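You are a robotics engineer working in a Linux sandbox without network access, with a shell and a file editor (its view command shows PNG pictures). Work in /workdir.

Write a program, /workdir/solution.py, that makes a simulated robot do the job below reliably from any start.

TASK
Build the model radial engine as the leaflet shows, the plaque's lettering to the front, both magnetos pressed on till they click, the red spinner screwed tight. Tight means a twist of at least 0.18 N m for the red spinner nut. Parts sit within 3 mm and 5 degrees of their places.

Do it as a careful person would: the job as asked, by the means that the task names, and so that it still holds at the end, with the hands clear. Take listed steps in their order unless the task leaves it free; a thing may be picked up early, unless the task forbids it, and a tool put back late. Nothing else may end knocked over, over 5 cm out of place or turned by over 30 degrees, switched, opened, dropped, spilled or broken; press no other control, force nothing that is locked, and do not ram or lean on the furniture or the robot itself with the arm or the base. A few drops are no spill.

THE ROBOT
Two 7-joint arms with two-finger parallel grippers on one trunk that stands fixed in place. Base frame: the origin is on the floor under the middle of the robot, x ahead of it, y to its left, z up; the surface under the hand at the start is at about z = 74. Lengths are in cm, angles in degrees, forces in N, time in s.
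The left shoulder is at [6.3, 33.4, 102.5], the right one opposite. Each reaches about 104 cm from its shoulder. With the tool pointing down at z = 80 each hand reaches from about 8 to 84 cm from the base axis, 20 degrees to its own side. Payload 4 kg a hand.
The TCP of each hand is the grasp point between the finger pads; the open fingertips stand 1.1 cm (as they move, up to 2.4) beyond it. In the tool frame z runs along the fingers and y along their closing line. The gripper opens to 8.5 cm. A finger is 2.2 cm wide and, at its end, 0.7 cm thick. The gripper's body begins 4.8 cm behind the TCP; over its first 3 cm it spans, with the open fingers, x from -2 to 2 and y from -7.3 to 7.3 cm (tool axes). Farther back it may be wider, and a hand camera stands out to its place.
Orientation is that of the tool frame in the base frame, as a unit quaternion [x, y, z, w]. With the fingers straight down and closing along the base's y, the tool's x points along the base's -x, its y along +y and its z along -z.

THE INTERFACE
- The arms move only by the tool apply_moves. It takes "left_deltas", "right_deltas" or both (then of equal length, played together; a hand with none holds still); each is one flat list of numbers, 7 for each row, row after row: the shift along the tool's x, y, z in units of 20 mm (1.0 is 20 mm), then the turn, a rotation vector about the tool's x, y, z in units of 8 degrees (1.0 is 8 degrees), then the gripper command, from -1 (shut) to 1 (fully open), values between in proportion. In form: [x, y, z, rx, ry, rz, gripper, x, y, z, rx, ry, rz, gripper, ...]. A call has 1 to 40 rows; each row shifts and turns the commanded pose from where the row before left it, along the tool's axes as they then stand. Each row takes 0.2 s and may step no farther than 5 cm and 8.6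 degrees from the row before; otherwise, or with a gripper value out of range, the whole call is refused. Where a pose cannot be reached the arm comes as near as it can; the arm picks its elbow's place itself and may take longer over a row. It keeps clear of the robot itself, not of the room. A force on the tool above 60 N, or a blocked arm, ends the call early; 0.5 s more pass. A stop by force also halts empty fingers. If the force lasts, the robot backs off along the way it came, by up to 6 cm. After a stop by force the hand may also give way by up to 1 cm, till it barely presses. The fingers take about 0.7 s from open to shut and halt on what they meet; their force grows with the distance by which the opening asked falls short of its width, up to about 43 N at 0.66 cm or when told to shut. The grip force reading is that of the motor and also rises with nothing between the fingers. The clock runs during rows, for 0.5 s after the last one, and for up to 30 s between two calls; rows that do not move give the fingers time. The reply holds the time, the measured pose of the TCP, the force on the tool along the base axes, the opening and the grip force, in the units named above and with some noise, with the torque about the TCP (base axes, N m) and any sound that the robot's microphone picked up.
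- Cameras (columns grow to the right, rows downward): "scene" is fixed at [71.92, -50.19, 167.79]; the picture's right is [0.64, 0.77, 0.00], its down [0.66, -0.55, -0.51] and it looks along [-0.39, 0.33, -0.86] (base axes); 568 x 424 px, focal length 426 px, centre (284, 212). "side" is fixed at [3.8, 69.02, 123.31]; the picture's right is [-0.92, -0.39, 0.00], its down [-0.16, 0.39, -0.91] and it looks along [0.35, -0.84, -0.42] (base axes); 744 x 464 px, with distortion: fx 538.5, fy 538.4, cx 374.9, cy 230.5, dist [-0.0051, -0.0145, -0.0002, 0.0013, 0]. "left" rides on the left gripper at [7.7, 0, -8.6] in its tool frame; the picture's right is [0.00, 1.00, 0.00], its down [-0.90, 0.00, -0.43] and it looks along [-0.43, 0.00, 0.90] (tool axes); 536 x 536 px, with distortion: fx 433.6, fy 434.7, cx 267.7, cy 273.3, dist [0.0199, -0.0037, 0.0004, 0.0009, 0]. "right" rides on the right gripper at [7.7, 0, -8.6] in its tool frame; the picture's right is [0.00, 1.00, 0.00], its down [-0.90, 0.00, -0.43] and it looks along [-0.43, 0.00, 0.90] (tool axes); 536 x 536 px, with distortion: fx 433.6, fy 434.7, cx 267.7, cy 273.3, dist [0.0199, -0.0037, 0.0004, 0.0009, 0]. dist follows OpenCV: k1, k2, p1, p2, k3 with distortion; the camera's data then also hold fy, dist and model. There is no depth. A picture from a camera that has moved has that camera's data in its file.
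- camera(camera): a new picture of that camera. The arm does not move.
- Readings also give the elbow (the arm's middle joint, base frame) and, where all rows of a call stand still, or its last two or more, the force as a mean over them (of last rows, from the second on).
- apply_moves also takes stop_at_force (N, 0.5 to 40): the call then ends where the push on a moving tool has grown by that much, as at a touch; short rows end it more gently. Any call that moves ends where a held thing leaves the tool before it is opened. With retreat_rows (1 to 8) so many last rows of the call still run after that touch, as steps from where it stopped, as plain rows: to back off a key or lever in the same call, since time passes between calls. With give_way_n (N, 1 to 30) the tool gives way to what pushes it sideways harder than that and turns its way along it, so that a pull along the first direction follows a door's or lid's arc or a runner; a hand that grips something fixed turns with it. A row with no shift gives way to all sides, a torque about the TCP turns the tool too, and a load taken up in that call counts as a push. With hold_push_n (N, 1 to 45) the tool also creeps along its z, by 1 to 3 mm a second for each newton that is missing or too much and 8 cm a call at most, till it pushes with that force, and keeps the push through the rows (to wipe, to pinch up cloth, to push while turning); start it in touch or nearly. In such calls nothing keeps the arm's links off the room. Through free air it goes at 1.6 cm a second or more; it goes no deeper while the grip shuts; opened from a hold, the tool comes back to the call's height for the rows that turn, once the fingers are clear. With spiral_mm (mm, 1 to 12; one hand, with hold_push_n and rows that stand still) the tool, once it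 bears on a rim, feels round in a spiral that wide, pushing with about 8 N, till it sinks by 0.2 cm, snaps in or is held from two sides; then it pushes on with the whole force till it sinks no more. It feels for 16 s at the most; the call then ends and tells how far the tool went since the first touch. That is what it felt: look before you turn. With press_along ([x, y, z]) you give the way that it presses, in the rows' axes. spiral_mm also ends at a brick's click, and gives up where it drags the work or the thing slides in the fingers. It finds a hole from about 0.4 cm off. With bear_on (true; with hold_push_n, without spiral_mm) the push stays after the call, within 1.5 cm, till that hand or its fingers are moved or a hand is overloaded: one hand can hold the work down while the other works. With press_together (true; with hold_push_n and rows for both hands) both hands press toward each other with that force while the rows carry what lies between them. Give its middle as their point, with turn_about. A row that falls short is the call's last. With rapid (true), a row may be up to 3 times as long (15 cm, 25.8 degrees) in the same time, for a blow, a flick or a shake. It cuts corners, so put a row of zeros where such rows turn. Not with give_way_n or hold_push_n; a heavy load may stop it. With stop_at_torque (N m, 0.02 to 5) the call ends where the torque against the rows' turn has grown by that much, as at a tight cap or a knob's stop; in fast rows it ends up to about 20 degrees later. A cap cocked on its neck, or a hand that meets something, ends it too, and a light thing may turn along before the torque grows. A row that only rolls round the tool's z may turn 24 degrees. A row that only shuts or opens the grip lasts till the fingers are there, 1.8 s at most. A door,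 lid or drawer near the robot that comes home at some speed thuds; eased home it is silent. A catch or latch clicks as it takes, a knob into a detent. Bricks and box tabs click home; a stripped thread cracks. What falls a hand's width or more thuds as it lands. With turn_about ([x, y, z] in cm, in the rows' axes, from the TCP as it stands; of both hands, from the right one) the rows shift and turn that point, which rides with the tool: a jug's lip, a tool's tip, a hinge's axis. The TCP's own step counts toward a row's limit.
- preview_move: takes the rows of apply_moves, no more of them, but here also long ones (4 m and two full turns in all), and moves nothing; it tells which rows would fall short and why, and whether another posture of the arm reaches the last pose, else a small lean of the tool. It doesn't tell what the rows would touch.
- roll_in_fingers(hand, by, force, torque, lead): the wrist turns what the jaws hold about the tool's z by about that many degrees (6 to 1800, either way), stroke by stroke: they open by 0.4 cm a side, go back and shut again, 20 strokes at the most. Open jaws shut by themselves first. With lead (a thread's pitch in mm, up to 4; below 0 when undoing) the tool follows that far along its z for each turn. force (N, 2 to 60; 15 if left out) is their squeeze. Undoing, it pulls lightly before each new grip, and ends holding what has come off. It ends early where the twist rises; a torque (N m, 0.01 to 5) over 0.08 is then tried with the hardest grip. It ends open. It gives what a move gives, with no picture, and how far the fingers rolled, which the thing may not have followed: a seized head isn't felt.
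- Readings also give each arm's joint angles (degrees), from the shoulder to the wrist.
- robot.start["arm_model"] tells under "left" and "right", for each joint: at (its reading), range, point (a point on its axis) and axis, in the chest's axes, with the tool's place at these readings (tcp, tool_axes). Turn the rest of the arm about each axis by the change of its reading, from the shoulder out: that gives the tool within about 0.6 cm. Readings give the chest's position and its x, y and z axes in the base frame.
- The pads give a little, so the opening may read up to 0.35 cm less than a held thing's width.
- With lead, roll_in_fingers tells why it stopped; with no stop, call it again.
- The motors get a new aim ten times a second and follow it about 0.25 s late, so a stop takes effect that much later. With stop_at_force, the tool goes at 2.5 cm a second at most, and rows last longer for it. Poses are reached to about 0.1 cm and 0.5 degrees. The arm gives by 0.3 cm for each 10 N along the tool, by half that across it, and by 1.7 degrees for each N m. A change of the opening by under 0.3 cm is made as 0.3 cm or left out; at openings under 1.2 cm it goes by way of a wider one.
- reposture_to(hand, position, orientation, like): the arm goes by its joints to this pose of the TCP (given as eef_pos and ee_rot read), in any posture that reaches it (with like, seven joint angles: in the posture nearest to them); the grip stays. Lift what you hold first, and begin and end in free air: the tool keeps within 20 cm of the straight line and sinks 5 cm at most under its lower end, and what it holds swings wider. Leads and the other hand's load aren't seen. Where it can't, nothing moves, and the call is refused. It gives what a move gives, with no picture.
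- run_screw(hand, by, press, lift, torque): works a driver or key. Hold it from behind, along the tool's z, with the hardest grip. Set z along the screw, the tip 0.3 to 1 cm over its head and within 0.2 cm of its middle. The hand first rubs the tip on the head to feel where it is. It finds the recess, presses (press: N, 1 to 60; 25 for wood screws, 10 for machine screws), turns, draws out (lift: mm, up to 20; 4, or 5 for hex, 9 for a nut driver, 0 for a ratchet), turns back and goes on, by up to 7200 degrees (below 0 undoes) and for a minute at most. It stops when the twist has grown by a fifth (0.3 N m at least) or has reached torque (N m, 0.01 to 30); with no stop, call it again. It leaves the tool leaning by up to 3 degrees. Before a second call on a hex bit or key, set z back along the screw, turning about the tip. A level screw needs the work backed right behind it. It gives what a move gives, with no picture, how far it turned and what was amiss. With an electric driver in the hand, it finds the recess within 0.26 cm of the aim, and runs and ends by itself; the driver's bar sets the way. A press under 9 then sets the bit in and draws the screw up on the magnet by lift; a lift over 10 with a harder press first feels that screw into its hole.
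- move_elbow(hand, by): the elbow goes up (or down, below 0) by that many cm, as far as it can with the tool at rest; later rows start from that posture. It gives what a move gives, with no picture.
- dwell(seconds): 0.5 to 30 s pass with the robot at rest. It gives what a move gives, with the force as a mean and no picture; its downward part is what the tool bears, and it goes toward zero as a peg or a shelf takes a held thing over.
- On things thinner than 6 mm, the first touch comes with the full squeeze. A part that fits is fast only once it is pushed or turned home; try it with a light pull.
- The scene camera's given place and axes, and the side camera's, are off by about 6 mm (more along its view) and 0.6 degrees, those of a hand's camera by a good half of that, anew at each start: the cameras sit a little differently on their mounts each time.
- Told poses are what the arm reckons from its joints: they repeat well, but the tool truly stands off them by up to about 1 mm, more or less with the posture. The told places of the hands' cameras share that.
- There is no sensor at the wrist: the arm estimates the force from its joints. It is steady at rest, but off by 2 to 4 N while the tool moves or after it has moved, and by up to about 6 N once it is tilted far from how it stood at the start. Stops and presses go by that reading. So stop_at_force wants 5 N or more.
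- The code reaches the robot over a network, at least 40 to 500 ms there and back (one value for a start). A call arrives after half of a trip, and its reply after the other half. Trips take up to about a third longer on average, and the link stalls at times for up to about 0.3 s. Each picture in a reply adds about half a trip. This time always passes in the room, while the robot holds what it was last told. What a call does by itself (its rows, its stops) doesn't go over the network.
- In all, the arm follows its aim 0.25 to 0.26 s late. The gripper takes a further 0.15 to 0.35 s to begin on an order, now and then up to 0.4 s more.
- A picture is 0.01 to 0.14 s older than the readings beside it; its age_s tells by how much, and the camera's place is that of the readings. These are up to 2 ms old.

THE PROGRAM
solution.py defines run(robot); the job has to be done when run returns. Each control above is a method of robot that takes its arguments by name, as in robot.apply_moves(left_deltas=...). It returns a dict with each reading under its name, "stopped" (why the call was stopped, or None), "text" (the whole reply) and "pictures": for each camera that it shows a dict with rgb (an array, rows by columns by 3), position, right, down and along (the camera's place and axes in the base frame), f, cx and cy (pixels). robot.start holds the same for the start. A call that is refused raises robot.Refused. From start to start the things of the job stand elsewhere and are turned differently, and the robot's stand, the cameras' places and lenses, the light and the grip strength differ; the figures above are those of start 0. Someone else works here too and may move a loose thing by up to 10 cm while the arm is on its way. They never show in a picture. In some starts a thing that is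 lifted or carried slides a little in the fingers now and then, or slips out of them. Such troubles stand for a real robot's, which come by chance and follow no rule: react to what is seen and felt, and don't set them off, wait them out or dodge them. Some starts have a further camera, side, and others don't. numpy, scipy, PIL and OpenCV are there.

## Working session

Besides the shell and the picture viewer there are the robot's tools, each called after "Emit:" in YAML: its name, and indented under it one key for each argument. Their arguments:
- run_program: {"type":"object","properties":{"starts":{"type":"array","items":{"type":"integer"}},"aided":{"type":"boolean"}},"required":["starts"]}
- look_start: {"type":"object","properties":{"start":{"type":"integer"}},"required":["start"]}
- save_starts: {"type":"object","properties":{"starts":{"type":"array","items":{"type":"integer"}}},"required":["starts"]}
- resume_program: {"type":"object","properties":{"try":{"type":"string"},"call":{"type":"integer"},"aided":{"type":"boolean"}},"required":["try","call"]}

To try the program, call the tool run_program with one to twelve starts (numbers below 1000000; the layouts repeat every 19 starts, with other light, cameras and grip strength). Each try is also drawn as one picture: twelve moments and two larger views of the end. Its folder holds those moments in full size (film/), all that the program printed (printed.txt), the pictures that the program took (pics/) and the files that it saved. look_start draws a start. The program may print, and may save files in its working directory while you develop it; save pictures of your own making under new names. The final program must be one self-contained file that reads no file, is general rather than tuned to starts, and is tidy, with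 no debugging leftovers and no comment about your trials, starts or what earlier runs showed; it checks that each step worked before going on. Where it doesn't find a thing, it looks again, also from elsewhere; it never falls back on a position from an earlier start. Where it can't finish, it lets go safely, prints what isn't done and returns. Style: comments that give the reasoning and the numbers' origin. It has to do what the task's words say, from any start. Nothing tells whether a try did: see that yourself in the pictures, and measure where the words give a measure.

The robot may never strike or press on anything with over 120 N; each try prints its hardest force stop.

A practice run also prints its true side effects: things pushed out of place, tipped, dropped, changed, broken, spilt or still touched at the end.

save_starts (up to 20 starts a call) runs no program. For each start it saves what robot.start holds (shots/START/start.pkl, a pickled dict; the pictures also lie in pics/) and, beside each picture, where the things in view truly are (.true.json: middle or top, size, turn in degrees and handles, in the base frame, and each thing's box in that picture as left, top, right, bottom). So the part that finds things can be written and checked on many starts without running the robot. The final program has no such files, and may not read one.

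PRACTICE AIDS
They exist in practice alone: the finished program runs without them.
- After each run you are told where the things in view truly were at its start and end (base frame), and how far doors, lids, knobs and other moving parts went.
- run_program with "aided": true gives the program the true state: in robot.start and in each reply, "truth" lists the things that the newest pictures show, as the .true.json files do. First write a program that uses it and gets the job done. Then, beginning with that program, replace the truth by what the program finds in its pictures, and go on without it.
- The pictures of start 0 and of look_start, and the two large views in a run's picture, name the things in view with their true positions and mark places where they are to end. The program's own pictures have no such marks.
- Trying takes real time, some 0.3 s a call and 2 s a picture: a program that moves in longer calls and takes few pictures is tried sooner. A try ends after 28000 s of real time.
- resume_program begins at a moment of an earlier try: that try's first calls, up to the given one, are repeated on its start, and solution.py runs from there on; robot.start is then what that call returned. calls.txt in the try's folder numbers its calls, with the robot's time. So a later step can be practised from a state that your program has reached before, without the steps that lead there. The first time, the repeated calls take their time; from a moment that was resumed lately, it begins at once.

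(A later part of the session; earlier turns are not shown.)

```bash
cd /workdir; cat src/p50_hand.py src/p60_plan.py
```

```text
# ---------------------------------------------------------------------------
# Moving an arm
# ---------------------------------------------------------------------------

TRAVEL = BENCH + SHAFT_TOP + 6.5  # at this height of the TCP, what hangs 4.5 cm below it clears the shaft
PARK = np.array([38, 44, TRAVEL + 6])  # of the left hand; the right one's is opposite
TOUCH = 6  # N; the force reading wanders by up to 4 N while the arm moves


class Trouble(Exception):
    """A step did not work."""


class Lost(Trouble):
    """A part has gone missing near a place."""

    def __init__(self, why, place):
        super().__init__(why)
        self.place = place


def attitude(yaw, lean=(0, 0, 0)):
    """Fingers down and the camera facing this bearing, then leaned by a level rotation vector."""
    return rot(lean) @ rot(UP * yaw) @ np.diag([-1.0, 1, -1])


def yaw_and_lean(T):
    lean = swing(-UP, T[:3, 2])
    return bearing(rot(-lean) @ -T[:3, 0]), lean


def viewpoint(target, distance, yaw, slant=CAMERA_SLANT):
    """The tool pose from which the camera looks at the target, this far from straight down."""
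    R = attitude(yaw, flat(yaw - 90) * (slant - CAMERA_SLANT))
    return pose(target - R @ apply(CAMERA, UP * distance), R)


class Hand:
    def __init__(self, robot, side):
        self.robot, self.side = robot, side
        self.sign = 1 if side == "left" else -1
        model = robot.start["arm_model"][side]
        joints = np.array(model["point"])
        self.shoulder = np.array(robot.start["chest position"]) + [*joints[0, :2], joints[1, 2]]
        self.upper, self.fore = norm(joints[3] - joints[1]), norm(joints[5] - joints[3])
        self.neck = norm(model["tcp"] - joints[5])
        self.mount = Mount()
        self.command = 1.0
        self.carried = None  # the part in the fingers, with its pose in the tool's frame
        self.load = 0.0  # its width
        self.heard = ""
        self.read(robot.start)

    def read(self, reply):
        self.reply = reply
        self.T = pose(reply[self.side + "_eef_pos"], Rotation.from_quat(reply[self.side + "_ee_rot"]).as_matrix())
        self.gap = reply[self.side + "_finger_gap"]
        self.force = np.array(reply[self.side + "_wrist_force"])
        self.joints = reply[self.side + "_joint angles"]
        self.heard += "".join(line for line in reply["text"].splitlines() if "heard" in line)
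        return reply

    def arm(self, T):
        """Wrist and elbow for tool poses, with the elbow as high as it goes."""
        wrist = T[..., :3, 3] - self.neck * T[..., :3, 2]
        line, length = unit(wrist - self.shoulder), norm(wrist - self.shoulder, axis=-1, keepdims=True)
        along = np.clip((self.upper ** 2 - self.fore ** 2 + length ** 2) / (2 * length), 0, self.upper)
        return wrist, self.shoulder + along * line + np.sqrt(self.upper ** 2 - along ** 2) * unit(UP - line * line[..., 2:])

    def posture(self, T):
        """The arm's bearing and tilt, the bends of elbow and wrist, the wrist's swivel and the last joint's twist."""
        wrist, elbow = self.arm(T)
        upper, fore = elbow - self.shoulder, wrist - elbow
        hinge = np.cross(T[..., :3, 2], fore)
        twist = np.degrees(np.arctan2((hinge * T[..., :3, 0]).sum(-1), (hinge * T[..., :3, 1]).sum(-1)))
        return (bearing(upper + fore), angle(upper, UP), angle(upper, fore), angle(fore, T[..., :3, 2]),
                angle(hinge, np.cross(upper + fore, UP)), twist)

    def strain(self, T):
        """A cost that rises near the stops of elbow (2, 145), wrist (117) and last joint (175); inf out of reach."""
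        _, _, elbow, bend, swivel, twist = self.posture(T)
        spare = np.min([elbow - 16, 142.5 - elbow, 114 - bend, bend * np.cos(np.radians(swivel)) - 8], axis=0)
        return np.where(spare > 0, 3 / (3 + np.abs(spare)) + 0.1 * (twist / 180) ** 2 + (twist / 175) ** 24, np.inf)

    def eased(self, T):
        """The pose, leaned toward or away from the shoulder as little as it takes to reach it."""
        axis = unit(np.cross(T[:3, 3] - self.shoulder, UP))
        leans = (turned(T, axis * a) for a in sorted(range(-60, 61, 3), key=abs))
        return next((lean for lean in leans if np.isfinite(self.strain(lean))), T)

    def rows(self, poses, step, unwind):
        """Rows through the poses. They start from the measured pose, which takes out what the last move left."""
        rows, here, twist = [], self.T, self.sign * self.joints[6]
        for goal in poses:
            start, (yaw0, lean0), (yaw1, lean1) = here, yaw_and_lean(here), yaw_and_lean(goal)
            spin = wrap(yaw1 - yaw0)
            twist += wrap(self.posture(goal)[0] - self.posture(start)[0]) - spin
            twist += wrap(self.posture(goal)[-1] - twist)
            if goal is unwind:  # go round the other way where the short way meets the last joint's stop
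                spin, twist = spin + twist - wrap(twist), wrap(twist)
            n = int(max(apart(start, goal) / step, (abs(spin) + norm(lean1 - lean0)) / 8.4)) + 1
            for f in np.arange(1, n + 1) / n:
                there = pose(start[:3, 3] + f * (goal[:3, 3] - start[:3, 3]),
                             attitude(yaw0 + f * spin, lean0 + f * (lean1 - lean0)))
                delta = inv(here) @ there
                rows.append([*delta[:3, 3] / 2, *rotvec(delta) / 8, self.command])
                here = there
        return rows

    def still(self, count):
        return [[0] * 6 + [self.command]] * count

    def play(self, rows, **options):
        """Returns why the move was stopped, or None."""
        for i in range(0, len(rows), 40):
            deltas = {self.side + "_deltas": [float(x) for row in rows[i:i + 40] for x in row]}
            if self.read(self.robot.apply_moves(**deltas, **options))["stopped"]:
                break
        if self.carried and (self.gap < max(self.load - 0.8, self.load / 3) or "left the tool" in self.reply["text"]):
            self.carried = None
            raise Lost("it slipped out of the fingers", self.T[:3, 3])
        return self.reply["stopped"]

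    def feel(self, *poses, step=0.5, force=TOUCH):
        """Move until something is touched; tells whether it was."""
        return bool(self.play(self.rows(poses, step, None) + self.still(1), stop_at_force=force))

    def go(self, *poses, step=4.8, unwind=None):
        """Move through free air."""
        stopped = self.play(self.rows(poses, step, unwind) + self.still(1))
        if stopped:
            raise Trouble(stopped)

    def raised(self, T):
        low = apply(T, self.carried.hull)[:, 2].min() + 4.5 if self.carried else np.inf
        return self.eased(shifted(T, UP * max(0, TRAVEL - min(T[2, 3], low))))

    def travel(self, *way, gap=None):
        """Up, across above everything on the bench, and warily down along the way, with the fingers set to the gap."""
        over = self.raised(way[0])
        self.go(self.raised(self.T), over, unwind=over)
        if gap:
            self.command = min(gap / 4.25 - 1, 1.0)
        if abs(self.joints[2]) > 30 or self.arm(over)[1][2] - self.reply[self.side + "_elbow"][2] > 1.5 or apart(self.T, over) > 1:
            # Left to itself the elbow drifts outward, where there is a wall, and the shoulder toward its stops.
            heading, tilt, elbow, bend, _, twist = (float(a) for a in self.posture(over))
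            with contextlib.suppress(self.robot.Refused):
                self.read(self.robot.reposture_to(
                    hand=self.side, position=over[:3, 3].tolist(), orientation=Rotation.from_matrix(over[:3, :3]).as_quat().tolist(),
                    like=[-self.sign * heading, tilt, 0, elbow, 0, bend, self.sign * twist]))
        if (gap or apart(over, way[-1]) > 0.1) and self.feel(*way, force=10):
            raise Trouble("the hand touched something on its way down")

    def park(self):
        place = pose(PARK * [1, self.sign, 1], attitude(60 * self.sign))
        if apart(self.T, place) > 3:
            self.travel(place)

    def open_to(self, gap):
        self.command, self.carried = float(np.clip(gap / 4.25 - 1, -1, 1)), None
        self.play(self.still(3))

    def picture(self):
        return View(self.robot.camera(camera=self.side)["pictures"][self.side], self.mount, self.T, self.gap)


# ---------------------------------------------------------------------------
# Choosing a grip that suits both where a part lies and where it is to go
# ---------------------------------------------------------------------------

# Where the pads may pinch each part: middle, closing axis, width, and a cost for the less good ones.
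PINCHES = {
    "plaque": [((0, 0, 1.7), Y, 5.6, 0), ((0, 0, 2.0), X, 0.3, 1.2)],
    "cylinder": [((1.97, 0, 0), Y, 2.28, 0), ((2.1, 0, 0), Y, 2.28, 0), ((4.1, 0, 0), Y, 2.54, 1.2),  # fins, fins, head
                 ((3, 0, 0.3), X, 6.0, 0.5), ((2.3, 0, 0.15), UP, 2.58, 1.5)],
    "cam gear": [((0, 0, 0.42), X, 3.8, 0)],
    "front cover": [((0, 0, 1.15), flat(a), 7.2, 0) for a in range(0, 180, 15)],
    "magneto": [((0, 0, 1.2), X, 1.8, 0)],
    "nose case": [((0, 0, 0.5), X, 3.04, 0)],
    "thrust collar": [((0, 0, 0.55), X, 2.0, 0), ((0.4, 0, 0.5), UP, 1.0, 1.5)],
    "propeller": [((0, 0, 0.8), flat(a), 2.84, abs(a) / 40) for a in (0, -20, 20)],
    "hub plate": [((0, 0, 0.44), X, 2.8, 0), ((0.6, 0, 0.4), UP, 0.8, 1.5)],
    "spinner": [((0, 0, 0.5), X, 2.8, 0)]}
# With the hand pitched by 27 degrees its camera looks straight down on the part and on its seat.
PITCHED = ("cylinder", "cam gear", "front cover")

Plan = collections.namedtuple("Plan", "cost hand thing spin held width aside goal seat")


def opening(width):
    return max(width + 0.8, 1.3)  # under 1.2 cm the fingers would go by way of a wider opening


def spins(name):
    """The turns about its own axis that leave a part as it was."""
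    count = 24 if name in ROUND else 2 if name in ("front cover", "propeller") else 1
    return np.array([turn(UP * 360 * k / count) for k in range(count)])


@functools.lru_cache(None)
def grips(name):
    """All ways to hold a part: its poses in the tool's frame, their widths and their costs."""
    found = []
    for (middle, axis, width, cost), flip in itertools.product(PINCHES[name], (1, -1)[:1 + (len(spins(name)) == 1)]):
        down = Y if axis is UP else -UP
        pinch = pose(middle, np.c_[np.cross(flip * axis, down), flip * axis, down])
        pads = grid(span(-1.22, 1.22, 0.5), [-width / 2, width / 2], fingertip(width) - span(0, 3.8, 0.2))
        for pitch in range(-180, 180, 6):
            pitched = pinch @ turn(Y * pitch)
            unhandy = min(((pitch - 27 * (name in PITCHED)) / 45) ** 2, 0.6)
            if name == "cylinder" and axis is Y:  # the camera should see the flange, and not from behind the shaft
                unhandy += 1.3 if pinch[0, 0] > 0.5 else 0.9 * (pitch < 10)
            # A pitched pad may hold the part near its low corner; depth is how far the tips reach past the middle.
            corners = [(-1.06, 0.04), (1.06, 0.04)] * (name == "plaque" and axis is Y)  # all that it offers when it lies flat
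            for aside, depth in [*itertools.product((0, -0.7, 0.7), (0, 0.12, 0.24, 0.37, 0.5, 0.65, 0.8)), *corners]:
                held = inv(pitched @ pose([aside, 0, depth - fingertip(width)]))
                if SHAPES[name].distance_at(held, pads).min() > -0.02:  # on the edge of a wider place a pad has one point of contact
                    found.append((held, width, cost + unhandy + 0.6 * abs(aside) + 0.8 / (depth + 0.45)))
    return tuple(np.array(column) for column in zip(*found))


def quick_cost(hand, tools, widths, floor=BENCH):
    """The part of a pose's cost that needs no look at the things around it. One row of tools for each width."""
    tips = tools[..., :3, 3] + tools[..., :3, 2] * fingertip(widths)[:, None, None]
    sag = 1.1 * np.abs(tools[..., 2, 0]) + (widths[:, None] / 2 + 0.7) * np.abs(tools[..., 2, 1])
    lean = angle(tools[..., :3, 2], -UP)
    possible = (lean < 67) & (np.abs(tools[..., 2, 1]) < 0.62) & (tips[..., 2] - sag > floor)
    for point in (tips, hand.arm(tools)[0]):
        possible &= norm(point[..., :2] - PARK[:2] * [1, -hand.sign], axis=-1) > 23  # room for the other, parked hand
    cost = np.full(lean.shape, np.inf)
    across = np.maximum(-hand.sign * tips[..., 1] - 3, 0)  # each hand keeps to its own side where it can
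    cost[possible] = hand.strain(tools[possible]) + ((lean / 55) ** 4 + 3 * tools[..., 2, 1] ** 2 + 0.08 * across)[possible]
    return cost


def crowding(bench, tool, width, thing, held, asides):
    """The cost of how near the hand comes to other things at a pose and on its way up, and that way's step aside."""
    hand = apply(tool, np.r_[finger_points(width, opening(width)), BODY])
    margin = np.r_[np.zeros(len(hand) - len(BODY)), np.full(len(BODY), 0.35)]

    def room(points):
        ground = np.min([points[:, 2] - BENCH, *(board.distance(points) for board in bench.boards)], axis=0)
        return np.minimum(bench.room(points, thing), ground + 0.1)  # the fingertips may graze the ground
    if (room(hand) - margin).min() < 0.1 or thing.shape.distance_at(held, BODY).min() < 0.3:
        return np.inf, None
    least = min((room(hand + UP * height) - margin).min() for height in (0.6, 1.8, 3))
    # The leaflet leans back from 3 cm behind the boards, and a 10 cm bin may stand 2.5 cm to their left.
    behind, left, right = bench.beyond(hand)
    high = hand[:, 2] - BENCH
    risk = np.maximum([(behind - 3 - 0.2 * high).max(), np.minimum(left - 2.5, 11 - high).max(), (right - 12).max()], 0).sum()
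    load = np.r_[hand, apply(tool @ held, thing.shape.hull)]
    away = unit((tool - bench.stand.T)[:3, 3] * [1, 1, 0])
    for aside in asides if least > 0.1 else ():
        way = [UP * 3 + away * aside * f for f in (0.5, 1)] + [UP * height + away * aside for height in (7, 11, 15, 19)]
        if all(bench.stand.distance((load if len(asides) > 1 else hand) + shift).min() > 0.3 for shift in way):
            return 1.5 * max(0, 1 - least / 0.7) ** 2 + 0.3 * risk + 0.1 * aside, away * aside
    return np.inf, None


def way_in(bench, thing, tool, width):
    """A low way toward the middle of the boards: a part is not raised high beside the bench's edge."""
    load = np.r_[apply(tool, np.r_[finger_points(width, opening(width)), BODY]), thing.hull, apply(thing.T, thing.shape.edges[:, :3])]
    middles = np.array([board.middle for board in bench.boards])
    inward = (np.clip(thing.middle, middles.min(0), middles.max(0)) - thing.middle) * [1, 1, 0]
    heights = (1.4, 3, 5)[int(thing.middle[0] > bench.front + 6):]  # over a board's edge, a flat part, any part
    limit = max(np.max(bench.beyond(load)), 0)
    for share, height, veer in itertools.product((1, 0.7, 0.4) * bool(norm(inward) > 4), heights, (0, 25, -25, 50, -50)):
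        shift = rot(UP * veer) @ inward * share
        way = [UP * height + shift * f for f in span(0, 1, 1 / norm(shift))[1:]] + [UP * z + shift for z in span(height, 20, 2)]
        if shift[0] * inward[0] >= 0 and np.max(bench.beyond(load + shift)) <= limit and all(
                bench.room(load + step, thing).min() > 0.6 for step in way):
            return [UP * height, UP * height + shift]
    return None


def plan_move(bench, hand, thing, goals, straight=False):
    """The cheapest way for a hand to take a thing to one of the goals (pose, cost, seat), or None.

    Costs start as lower bounds; the dearer check for room is made only on the choice that is cheapest so far.
    """
    helds, widths, costs = grips(thing.name)
    turns = spins(thing.name)
    places = thing.T @ turns, np.array([goal[0] for goal in goals])
    tools = places[0] @ inv(helds)[:, None]
    taking = quick_cost(hand, tools, widths, thing.hull[:, 2].min()) + costs[:, None]
    taking += sum(0.8 * (norm((tools - tool)[..., :3, :3], axis=(-2, -1)) < 0.6) for tool in thing.tried)
    usable = np.isfinite(taking).any(1)
    if straight:  # the part's axis on the tool's, so that the wrist can turn it
        usable &= (helds[:, 2, 2] < -0.999) & (np.abs(helds[:, 0, 3]) < 0.01)
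    helds, widths = helds[usable], widths[usable]
    if not (usable.any() and goals):
        return None
    tables = taking[usable], quick_cost(hand, places[1] @ inv(helds)[:, None], widths) + [goal[1] for goal in goals]
    totals, checked = tables[0].min(1) + tables[1].min(1), {}
    while np.isfinite(totals.min()) and len(checked) < 6000:
        g = totals.argmin()
        choice = [(end, g, tables[end][g].argmin()) for end in (0, 1)]
        for end, _, k in (key for key in choice if key not in checked):
            cost, checked[end, g, k] = crowding(bench, places[end][k] @ inv(helds[g]), widths[g], thing, helds[g], (0,) if end else (0, 4, 8))
            tables[end][g, k] += cost
            totals[g] = tables[0][g].min() + tables[1][g].min()
            break
        else:
            goal, _, seat = goals[choice[1][2]]
            return Plan(totals[g], hand, thing, turns[choice[0][2]], helds[g], widths[g], checked[choice[0]], goal, seat)
    return None


def cheapest(plans):
    return min(filter(None, plans), key=lambda plan: plan.cost, default=None)


def seat_goals(bench, name):
    return [(bench.stand.T @ seat @ spin, 0, seat) for seat in bench.seats[name] for spin in spins(name)]


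def plan_fitting(bench, hands, thing):
    """Straight from where it lies to its seat."""
    return cheapest(plan_move(bench, hand, thing, seat_goals(bench, thing.name), thing.name == "spinner") for hand in hands)


def free_spots(bench, hands, thing):
    """A few level places on or between the boards with room around them, and their costs."""
    places = grid(np.arange(bench.front + 8, 80, 1.5), np.arange(-50, 50, 1.5), [0])
    places = places[np.max(bench.beyond(places), axis=0) < -4]
    places[:, 2] = bench.ground(places)
    radius = min(thing.shape.radius, 4)
    rim = places[:, None] + flat(np.arange(0, 360, 30.0)) * (radius + 0.7)
    room = np.min([bench.room(rim + UP * height, thing).min(1) for height in (0.6, 8.5)], axis=0)
    far = np.max([norm((places - hand.shoulder)[:, :2], axis=1) for hand in hands], axis=0)
    near = np.min([norm((places - hand.shoulder)[:, :2], axis=1) for hand in hands], axis=0)
    cost = 0.4 * np.maximum(4 - room, 0) + 0.08 * np.maximum(far - 58, 0) + 0.08 * np.maximum(36 - near, 0)
    cost[(np.ptp(bench.ground(rim), axis=1) > 0) | (room < 0.5) | (bench.room(places + UP * 0.6, thing) < radius * 0.7)] = np.inf
    spots = []
    while len(spots) < 4 and np.isfinite(cost.min()):
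        spots.append((places[cost.argmin()], cost.min()))
        cost[norm(places - spots[-1][0], axis=1) < 9] = np.inf
    return spots


def spot_goals(bench, thing, spots, ways):
    goals = []
    for (spot, cost), way, yaw in itertools.product(spots, ways, range(0, 360, 30)):
        T = pose(spot, rot(UP * yaw) @ way) @ pose(-thing.shape.middle)
        T = shifted(T, -UP * bench.height(thing.shape, T))
        if bench.room(apply(T, thing.shape.hull), thing).min() > 1:
            goals.append((T, cost, None))
    return goals


def plan_setting_down(bench, hands, thing, out_of_the_way=None):
    """To a free spot, and as nearly upright as one grip allows, so that a second grip can do better."""
    spots = [spot for spot in free_spots(bench, hands, thing)
             if out_of_the_way is None or norm(spot[0] - out_of_the_way.middle) > 10]
    # Let go at up to 28 degrees, a part drops onto its foot. One that lies on its back goes by way of its side.
    stages = [(0,), (-14, 14), (-28, 28)][:1 + 2 * bool(thing.tilt > 45)] + [(-90, 90)] * bool(thing.tilt > 45)
    for ways in [rests(rolls) for rolls in stages] + [[thing.T[:3, :3]]]:
        goals = spot_goals(bench, thing, spots, ways)
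        for _ in range(4):
            plan = cheapest(plan_move(bench, hand, thing, goals) for hand in hands)
            if not plan:
                break
            after = Thing(thing.name, plan.goal)
            if out_of_the_way or after.tilt > 5 or plan_fitting(bench.but(thing), hands, after):
                return plan
            goals = [goal for goal in goals if norm(goal[0] - plan.goal) > 4]
    return None


def redirect(bench, plan, goals):
    """The plan with the cheapest of these goals that suits the grip it has, or None."""
    tools = np.array([goal[0] for goal in goals]).reshape(-1, 4, 4) @ inv(plan.held)
    costs = quick_cost(plan.hand, tools[None], np.array([plan.width]))[0] + [goal[1] for goal in goals]
    for k in np.argsort(costs)[:np.isfinite(costs).sum()]:
        if np.isfinite(crowding(bench, tools[k], plan.width, plan.thing, plan.held, (0,))[0]):
            return plan._replace(goal=goals[k][0], seat=goals[k][2])
    return None
```

```bash
cd /workdir; sed -n 1,270p src/p70_job.py
```

```text
# ---------------------------------------------------------------------------
# The job
# ---------------------------------------------------------------------------

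# How far above its seat a part first meets the engine; the others meet it at the shaft's tip.
ENTRIES = {"plaque": 0.7, "cylinder": 2.6, "magneto": 0.9}
CHAMFER = 0.55  # a part that has missed its opening may still get this far past its entry
THREAD_PITCH = 1.25  # mm, that of the 8 mm shaft
TIGHT = 0.3  # N m: well over the 0.18 asked for, and under the 0.45 at which the pads slip on the spinner


PLAIN = 0.022  # the plaque's back varies by 0.01 of its brightness, its lettered face by 0.05 or more


def nudges(name):
    """Where to feel for an opening that a part has missed, in its seat's frame. Openings take it from 0.15 cm off."""
    if name == "cylinder":
        return np.array([(0, 0, 0)] * 2 + [(x, y, 0) for x, y in ((0.15, 0), (-0.15, 0), (0.3, 0), (-0.3, 0), (0, 0.25), (0, -0.25))])
    step = 0.1 if name == "plaque" else 0.14
    return np.r_[np.zeros((2, 3)), step * flat(np.array([0, 180, 60, 240, 120, 300])), 2 * step * flat(np.arange(0, 360, 36))]


def levelled(name, T):
    """The same pose of a round part with its x level, and of a plain washer with its higher face as the top."""
    if name in ("thrust collar", "hub plate") and T[2, 2] < 0:
        T = T @ turn(X * 180)
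    return T @ turn(UP * (bearing(T[2]) - 90)) if name in ROUND else T


def in_place(name, T, home):
    """Within the task's 3 mm and 5 degrees, less a little for the error of measuring."""
    return apart(T, home) < 0.27 and (angle(T[:3, 2], UP) if name in ROUND else norm(rotvec(inv(home) @ T))) < 4.2


def lettering(T, side, views):
    """How strongly one face of the plaque is patterned, in the view that sees it best; None if none does."""
    face = apply(T, grid([0.15 * side], span(-2, 2, 0.04), span(1.0, 2.2, 0.1))).reshape(101, -1, 3)
    facing, view = max(((unit(view.camera[:3, 3] - T[:3, 3]) @ T[:3, 0] * side, view) for view in views), key=lambda pair: pair[0])
    if facing < 0.2:
        return None
    grey = sample(view.tone, view.project(face)[0]).mean(-1)
    return np.std(grey / ndimage.uniform_filter1d(grey + 1, 15, axis=0))


def follow_slide(part, view):
    """Correct the pose of a part that may have slid or swung between the pads."""
    T, middle, down = part.T, part.middle, -part.T[:3, 2]
    if not view.shows(view.project(apply(view.tool, middle))[0]):
        return

    def best(guesses, slack, odds):
        return best_fit(part.shape, guesses, [view], slack, (9, 7, 5, 4, 3, 2, 2), held=True,
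                        likely=lambda other: odds - 0.1 * apart(other, T) - 0.004 * norm(rotvec(other @ inv(T))))
    slid = [shifted(T, down * slide) for slide in span(-0.4, 1, 0.2)]
    swung = [pose(UP * 1.8) @ turn(Y * a) @ pose(-UP * 1.8) @ T for a in (-24, -17, -11, -6, 6, 11, 17, 24)]
    found = max(best(slid, (0.02, 0.02, 0.02, 0.2, 0.1, 0.5), 1), best(swung, (0.03, 0.02, 0.03, 0.2, 2, 0.5), 0.8), key=merit)
    if found.score < 0.8 * SURE:
        return
    # A picture places it to 0.2 mm across the line of sight, but only to 4 mm along it. So weigh
    # the picture against what is to be expected: that it stays within 0.5 mm, or slides down.
    moved, sight = apply(found.T, part.shape.middle) - middle, unit(middle - CAMERA[:3, 3])
    sunk = (moved - sight * (moved @ sight)) @ down > 0
    expected = 0.05 ** 2 * np.eye(3) + 0.25 ** 2 * np.outer(down, down) * sunk
    twist = rotvec(found.T @ inv(T))
    twist *= max(0, 1 - (5 / part.shape.radius / (norm(twist) + 1e-6)) ** 2)  # turns of under 1 mm at its rim are noise
    expected += np.radians(norm(twist)) ** 2 * np.eye(3)
    moved = expected @ np.linalg.solve(expected + 0.02 ** 2 * np.eye(3) + 0.4 ** 2 * np.outer(sight, sight), moved)
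    part.T = pose(middle + moved, rot(twist)) @ pose(-middle) @ T


class Job:
    def __init__(self, robot):
        self.robot = robot
        self.hands = [Hand(robot, side) for side in ("left", "right")]
        self.hand = self.hands[0]  # the one at work; the other is parked
        self.bench = None
        self.doing = None  # the plan for the part in the hand

    def use(self, hand):
        if hand is not self.hand:
            self.hand.park()
            self.hand = hand

    def nearest_hand(self, place):
        return min(self.hands, key=lambda hand: norm(hand.shoulder - place))

    # ----- Looking

    def look_at(self, place, distance, count=2):
        """Pictures from a quarter turn apart round a place, from farther off if the hand needs that for room."""
        hand, body = self.hand, np.r_[BODY, finger_points(8.5, 8.5)]
        twists = np.arange(count) * 90.0
        twists += np.clip(hand.sign * hand.joints[6] - twists.mean(), -145, 145 - twists[-1])
        twists = sorted(twists, reverse=bool(hand.sign * hand.joints[6] > twists.mean()))

        def tool(twist):
            return hand.eased(viewpoint(place, distance, bearing(place - hand.shoulder) + 180 - twist))
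        while min(self.bench.stand.distance(apply(tool(twist), body) + UP * up).min()
                  for twist in span(twists[0], twists[-1], 15) for up in (0, 4, 8)) < 1.5:
            distance += 2.5
        hand.travel(tool(twists[0]), gap=8.5)
        views = [self.picture()]
        for twist in twists[1:]:
            hand.go(tool(twist))
            views.append(self.picture())
        return views

    def picture(self):
        """A picture from the hand at work. What it carries is measured in it, and then masked."""
        view, part = self.hand.picture(), self.hand.carried
        if part:
            hull = apply(view.tool, part.hull)
            if part.name != "plaque":  # the lines of its lettering would be taken for its edges
                follow_slide(part, *self.bench.unobstructed([view], hull[:, 2].max()))
            view.mask(hull, 4)
        return view

    def sweep(self, hand):
        """Pictures from 43 cm up of the hand's half of the bench."""
        self.use(hand)
        views = []
        for x, y, slant in ((34, 39, 5), (60, 39, 22), (60, 12, 22), (34, 12, 5)):
            target = np.array([x, y * hand.sign, BENCH + 1])
            yaw = bearing(target - hand.shoulder) + 30 * hand.sign
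            hand.travel(hand.eased(viewpoint(target, 43 / np.cos(np.radians(slant)), yaw, slant)))
            views.append(self.picture())
        return views

    def find_stand(self, views=None):
        """Roughly, from these pictures or from new ones."""
        stand, hand = self.bench.stand, self.hand
        for attempt in range(4):
            if views is None and attempt < 3 and stand.T is not None:
                yaw = bearing(stand.T[:3, 3] - hand.shoulder) + hand.sign * (40 + 60 * attempt)
                hand.travel(hand.eased(viewpoint(stand.T[:3, 3] + flat(yaw) * 11 * bool(hand.carried), 48, yaw, 15)))
                views = [self.picture()]
            elif views is None:
                views = [view for other in ([hand] if hand.carried else self.hands) for view in self.sweep(other)]
                self.use(hand)
            fits, views = self.bench.find_big("stand", stand.shape, views, 1), None
            if fits and fits[0].score > SURE:
                stand.T = fits[0].T
                return
        raise Trouble("the stand is not to be seen")

    def calibrate(self, hand):
        """Fit the stand and the camera's mount together to four pictures from all round."""
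        self.use(hand)
        stand = self.bench.stand
        for attempt in range(4):
            views, top = [], apply(stand.T, UP * 11)
            for around, slant, distance, aside in ((30, 30, 25, 4), (130, 15, 24, -4), (215, 0, 23, 4), (300, 25, 25, -4)):
                yaw = bearing(top - hand.shoulder) + hand.sign * (around + 7 * attempt)
                hand.travel(hand.eased(viewpoint(top + aside * flat(yaw + 90), distance + 3 * attempt, yaw, slant)))
                views.append(self.picture())
            hand.mount.error = np.eye(4)
            found = fit(STAND, stand.T, views, (1, 1, 0.03, 1e-3, 1e-3, 5), np.geomspace(45, 1.8, 24), calibrate=True)
            if min(fit(STAND, found.T, [view], FIXED, [2]).score for view in views) > SURE:
                stand.T = found.T
                return
            hand.mount.error = np.eye(4)
            self.find_stand()
        raise Trouble("the %s camera could not be calibrated" % hand.side)

    def survey(self):
        """Find the stand, calibrate both cameras on it, then find the boards and the parts."""
        left, right = self.hands
        right.park()
        views = self.sweep(left) + self.sweep(right)
        for hand in self.hands:
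            hand.mount.white = bench_colour([view for view in views if view.mount is hand.mount])
        self.bench = bench = Bench(front_edge(views))
        self.find_stand(views)
        self.calibrate(right)
        self.calibrate(left)
        for found in bench.find_big("board", SHAPES["board"], views, 3):
            if found.score > SURE and all(apart(found.T, board.T) > 20 for board in bench.boards):
                bench.boards.append(Thing("board", found.T))
        if not bench.boards:
            raise Trouble("the kit is not to be seen")
        for board in sorted(bench.boards, key=lambda board: board.T[1, 3]):
            self.use(self.nearest_hand(board.middle))
            views += self.look_at(board.middle, 33, 4)
        bench.find_missing(views, 2)
        bench.fixtures = [Thing("rails", thing.T, RAILS) for thing in bench.loose if thing.name == "plaque"]

    def look_around(self, place):
        """Look for missing parts within about 20 cm of a place."""
        self.use(self.nearest_hand(place))
        views = self.look_at(np.array([*place[:2], BENCH]), 36, 4)
        self.bench.find_missing(views, 6)
        return views

    def hunt(self, name):
        """Look for a part over the boards and the stand, then all over the bench."""
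        bench, views = self.bench, []
        for _ in range(3):
            if self.measure_stand([self.overview(bearing(bench.stand.T[:3, 3]))]):
                break
            self.find_stand()
        for area in [bench.stand, *bench.boards, None]:
            if area:
                views += self.look_around(area.T[:3, 3])
            else:
                bench.find_missing(views + [view for hand in self.hands for view in self.sweep(hand)], 20)
            if not bench.missing(name):
                return
        raise Trouble("it is not to be seen")

    def lose(self, thing):
        self.bench.loose.remove(thing)
        self.bench.phantoms.append(thing.middle)
        raise Lost("it is no longer where it was", thing.middle)

    def examine(self, thing):
        """Measure a part and its neighbours from close by."""
        bench = self.bench
        hard_to_see = thing.name == "plaque" or bench.under_engine(thing)
        views = bench.unobstructed(self.look_at(thing.middle, 19, 4 if hard_to_see else 2), thing.hull[:, 2].max())
        found = bench.identify(thing.name, apply(thing.T, CLUES[thing.name][1]), views, thing)
        if found.score < SURE:
            self.lose(thing)
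        thing.T = levelled(thing.name, found.T)
        if thing.tilt < 14:
            upright = best_fit(thing.shape, [turned(thing.T, swing(thing.T[:3, 2], UP))], views, (1, 1, 0.3, 1e-3, 1e-3, 20))
            if upright.score > 0.93 * found.score:
                thing.T = upright.T
        if thing.name == "plaque":
            front, back = (lettering(thing.T, side, views) or PLAIN for side in (1, -1))
            thing.T = thing.T @ turn(UP * 180 * (back > front))
            for rails in bench.fixtures:
                rails.T = thing.T if apart(rails.T, thing.T) < 1 else rails.T
        for other in bench.loose:
            seeing = bench.seeing(other.middle, 2, views)
            if other is not thing and len(seeing) > 1:
                found = best_fit(other.shape, [other.T], seeing)
                if found.score > 1.3 * SURE:
                    other.T = found.T
        return views

    def overview(self, yaw):
        """A picture with the camera nearly over the shaft, in which the fingers hide little of the stand."""
        place = self.bench.stand.T[:3, 3] + 4.5 * flat(yaw)
        self.hand.travel(self.hand.raised(pose(place, attitude(yaw))))
        return self.picture()

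    def measure_stand(self, views):
        """Tells whether the stand is still about where it was."""
        stand = self.bench.stand

        def fitted(T):
            return fit(stand.shape, T, views, (1, 1, 0.02, 1e-3, 1e-3, 5), (12, 9, 6, 4, 3, 2, 2))
        found = fitted(stand.T)
        if found.score < 1.5 * SURE:
            found = max([found, *(fitted(shifted(stand.T, 1.2 * flat(a))) for a in range(0, 360, 45))], key=merit)
        if found.score > 1.25 * SURE:
            stand.T = found.T
        return found.score > 1.25 * SURE

    # ----- Handling

    def plan(self, things):
        """Fit one of the things; failing that, put one of them, or a thing that hems it in, somewhere handier."""
        bench, hands = self.bench, self.hands
        plans = itertools.chain(
            (plan_fitting(bench, hands, thing) for thing in things),
            (plan_setting_down(bench, hands, thing) for thing in things),
            (plan_setting_down(bench, hands, other, thing) for thing in things for other in bench.loose
```

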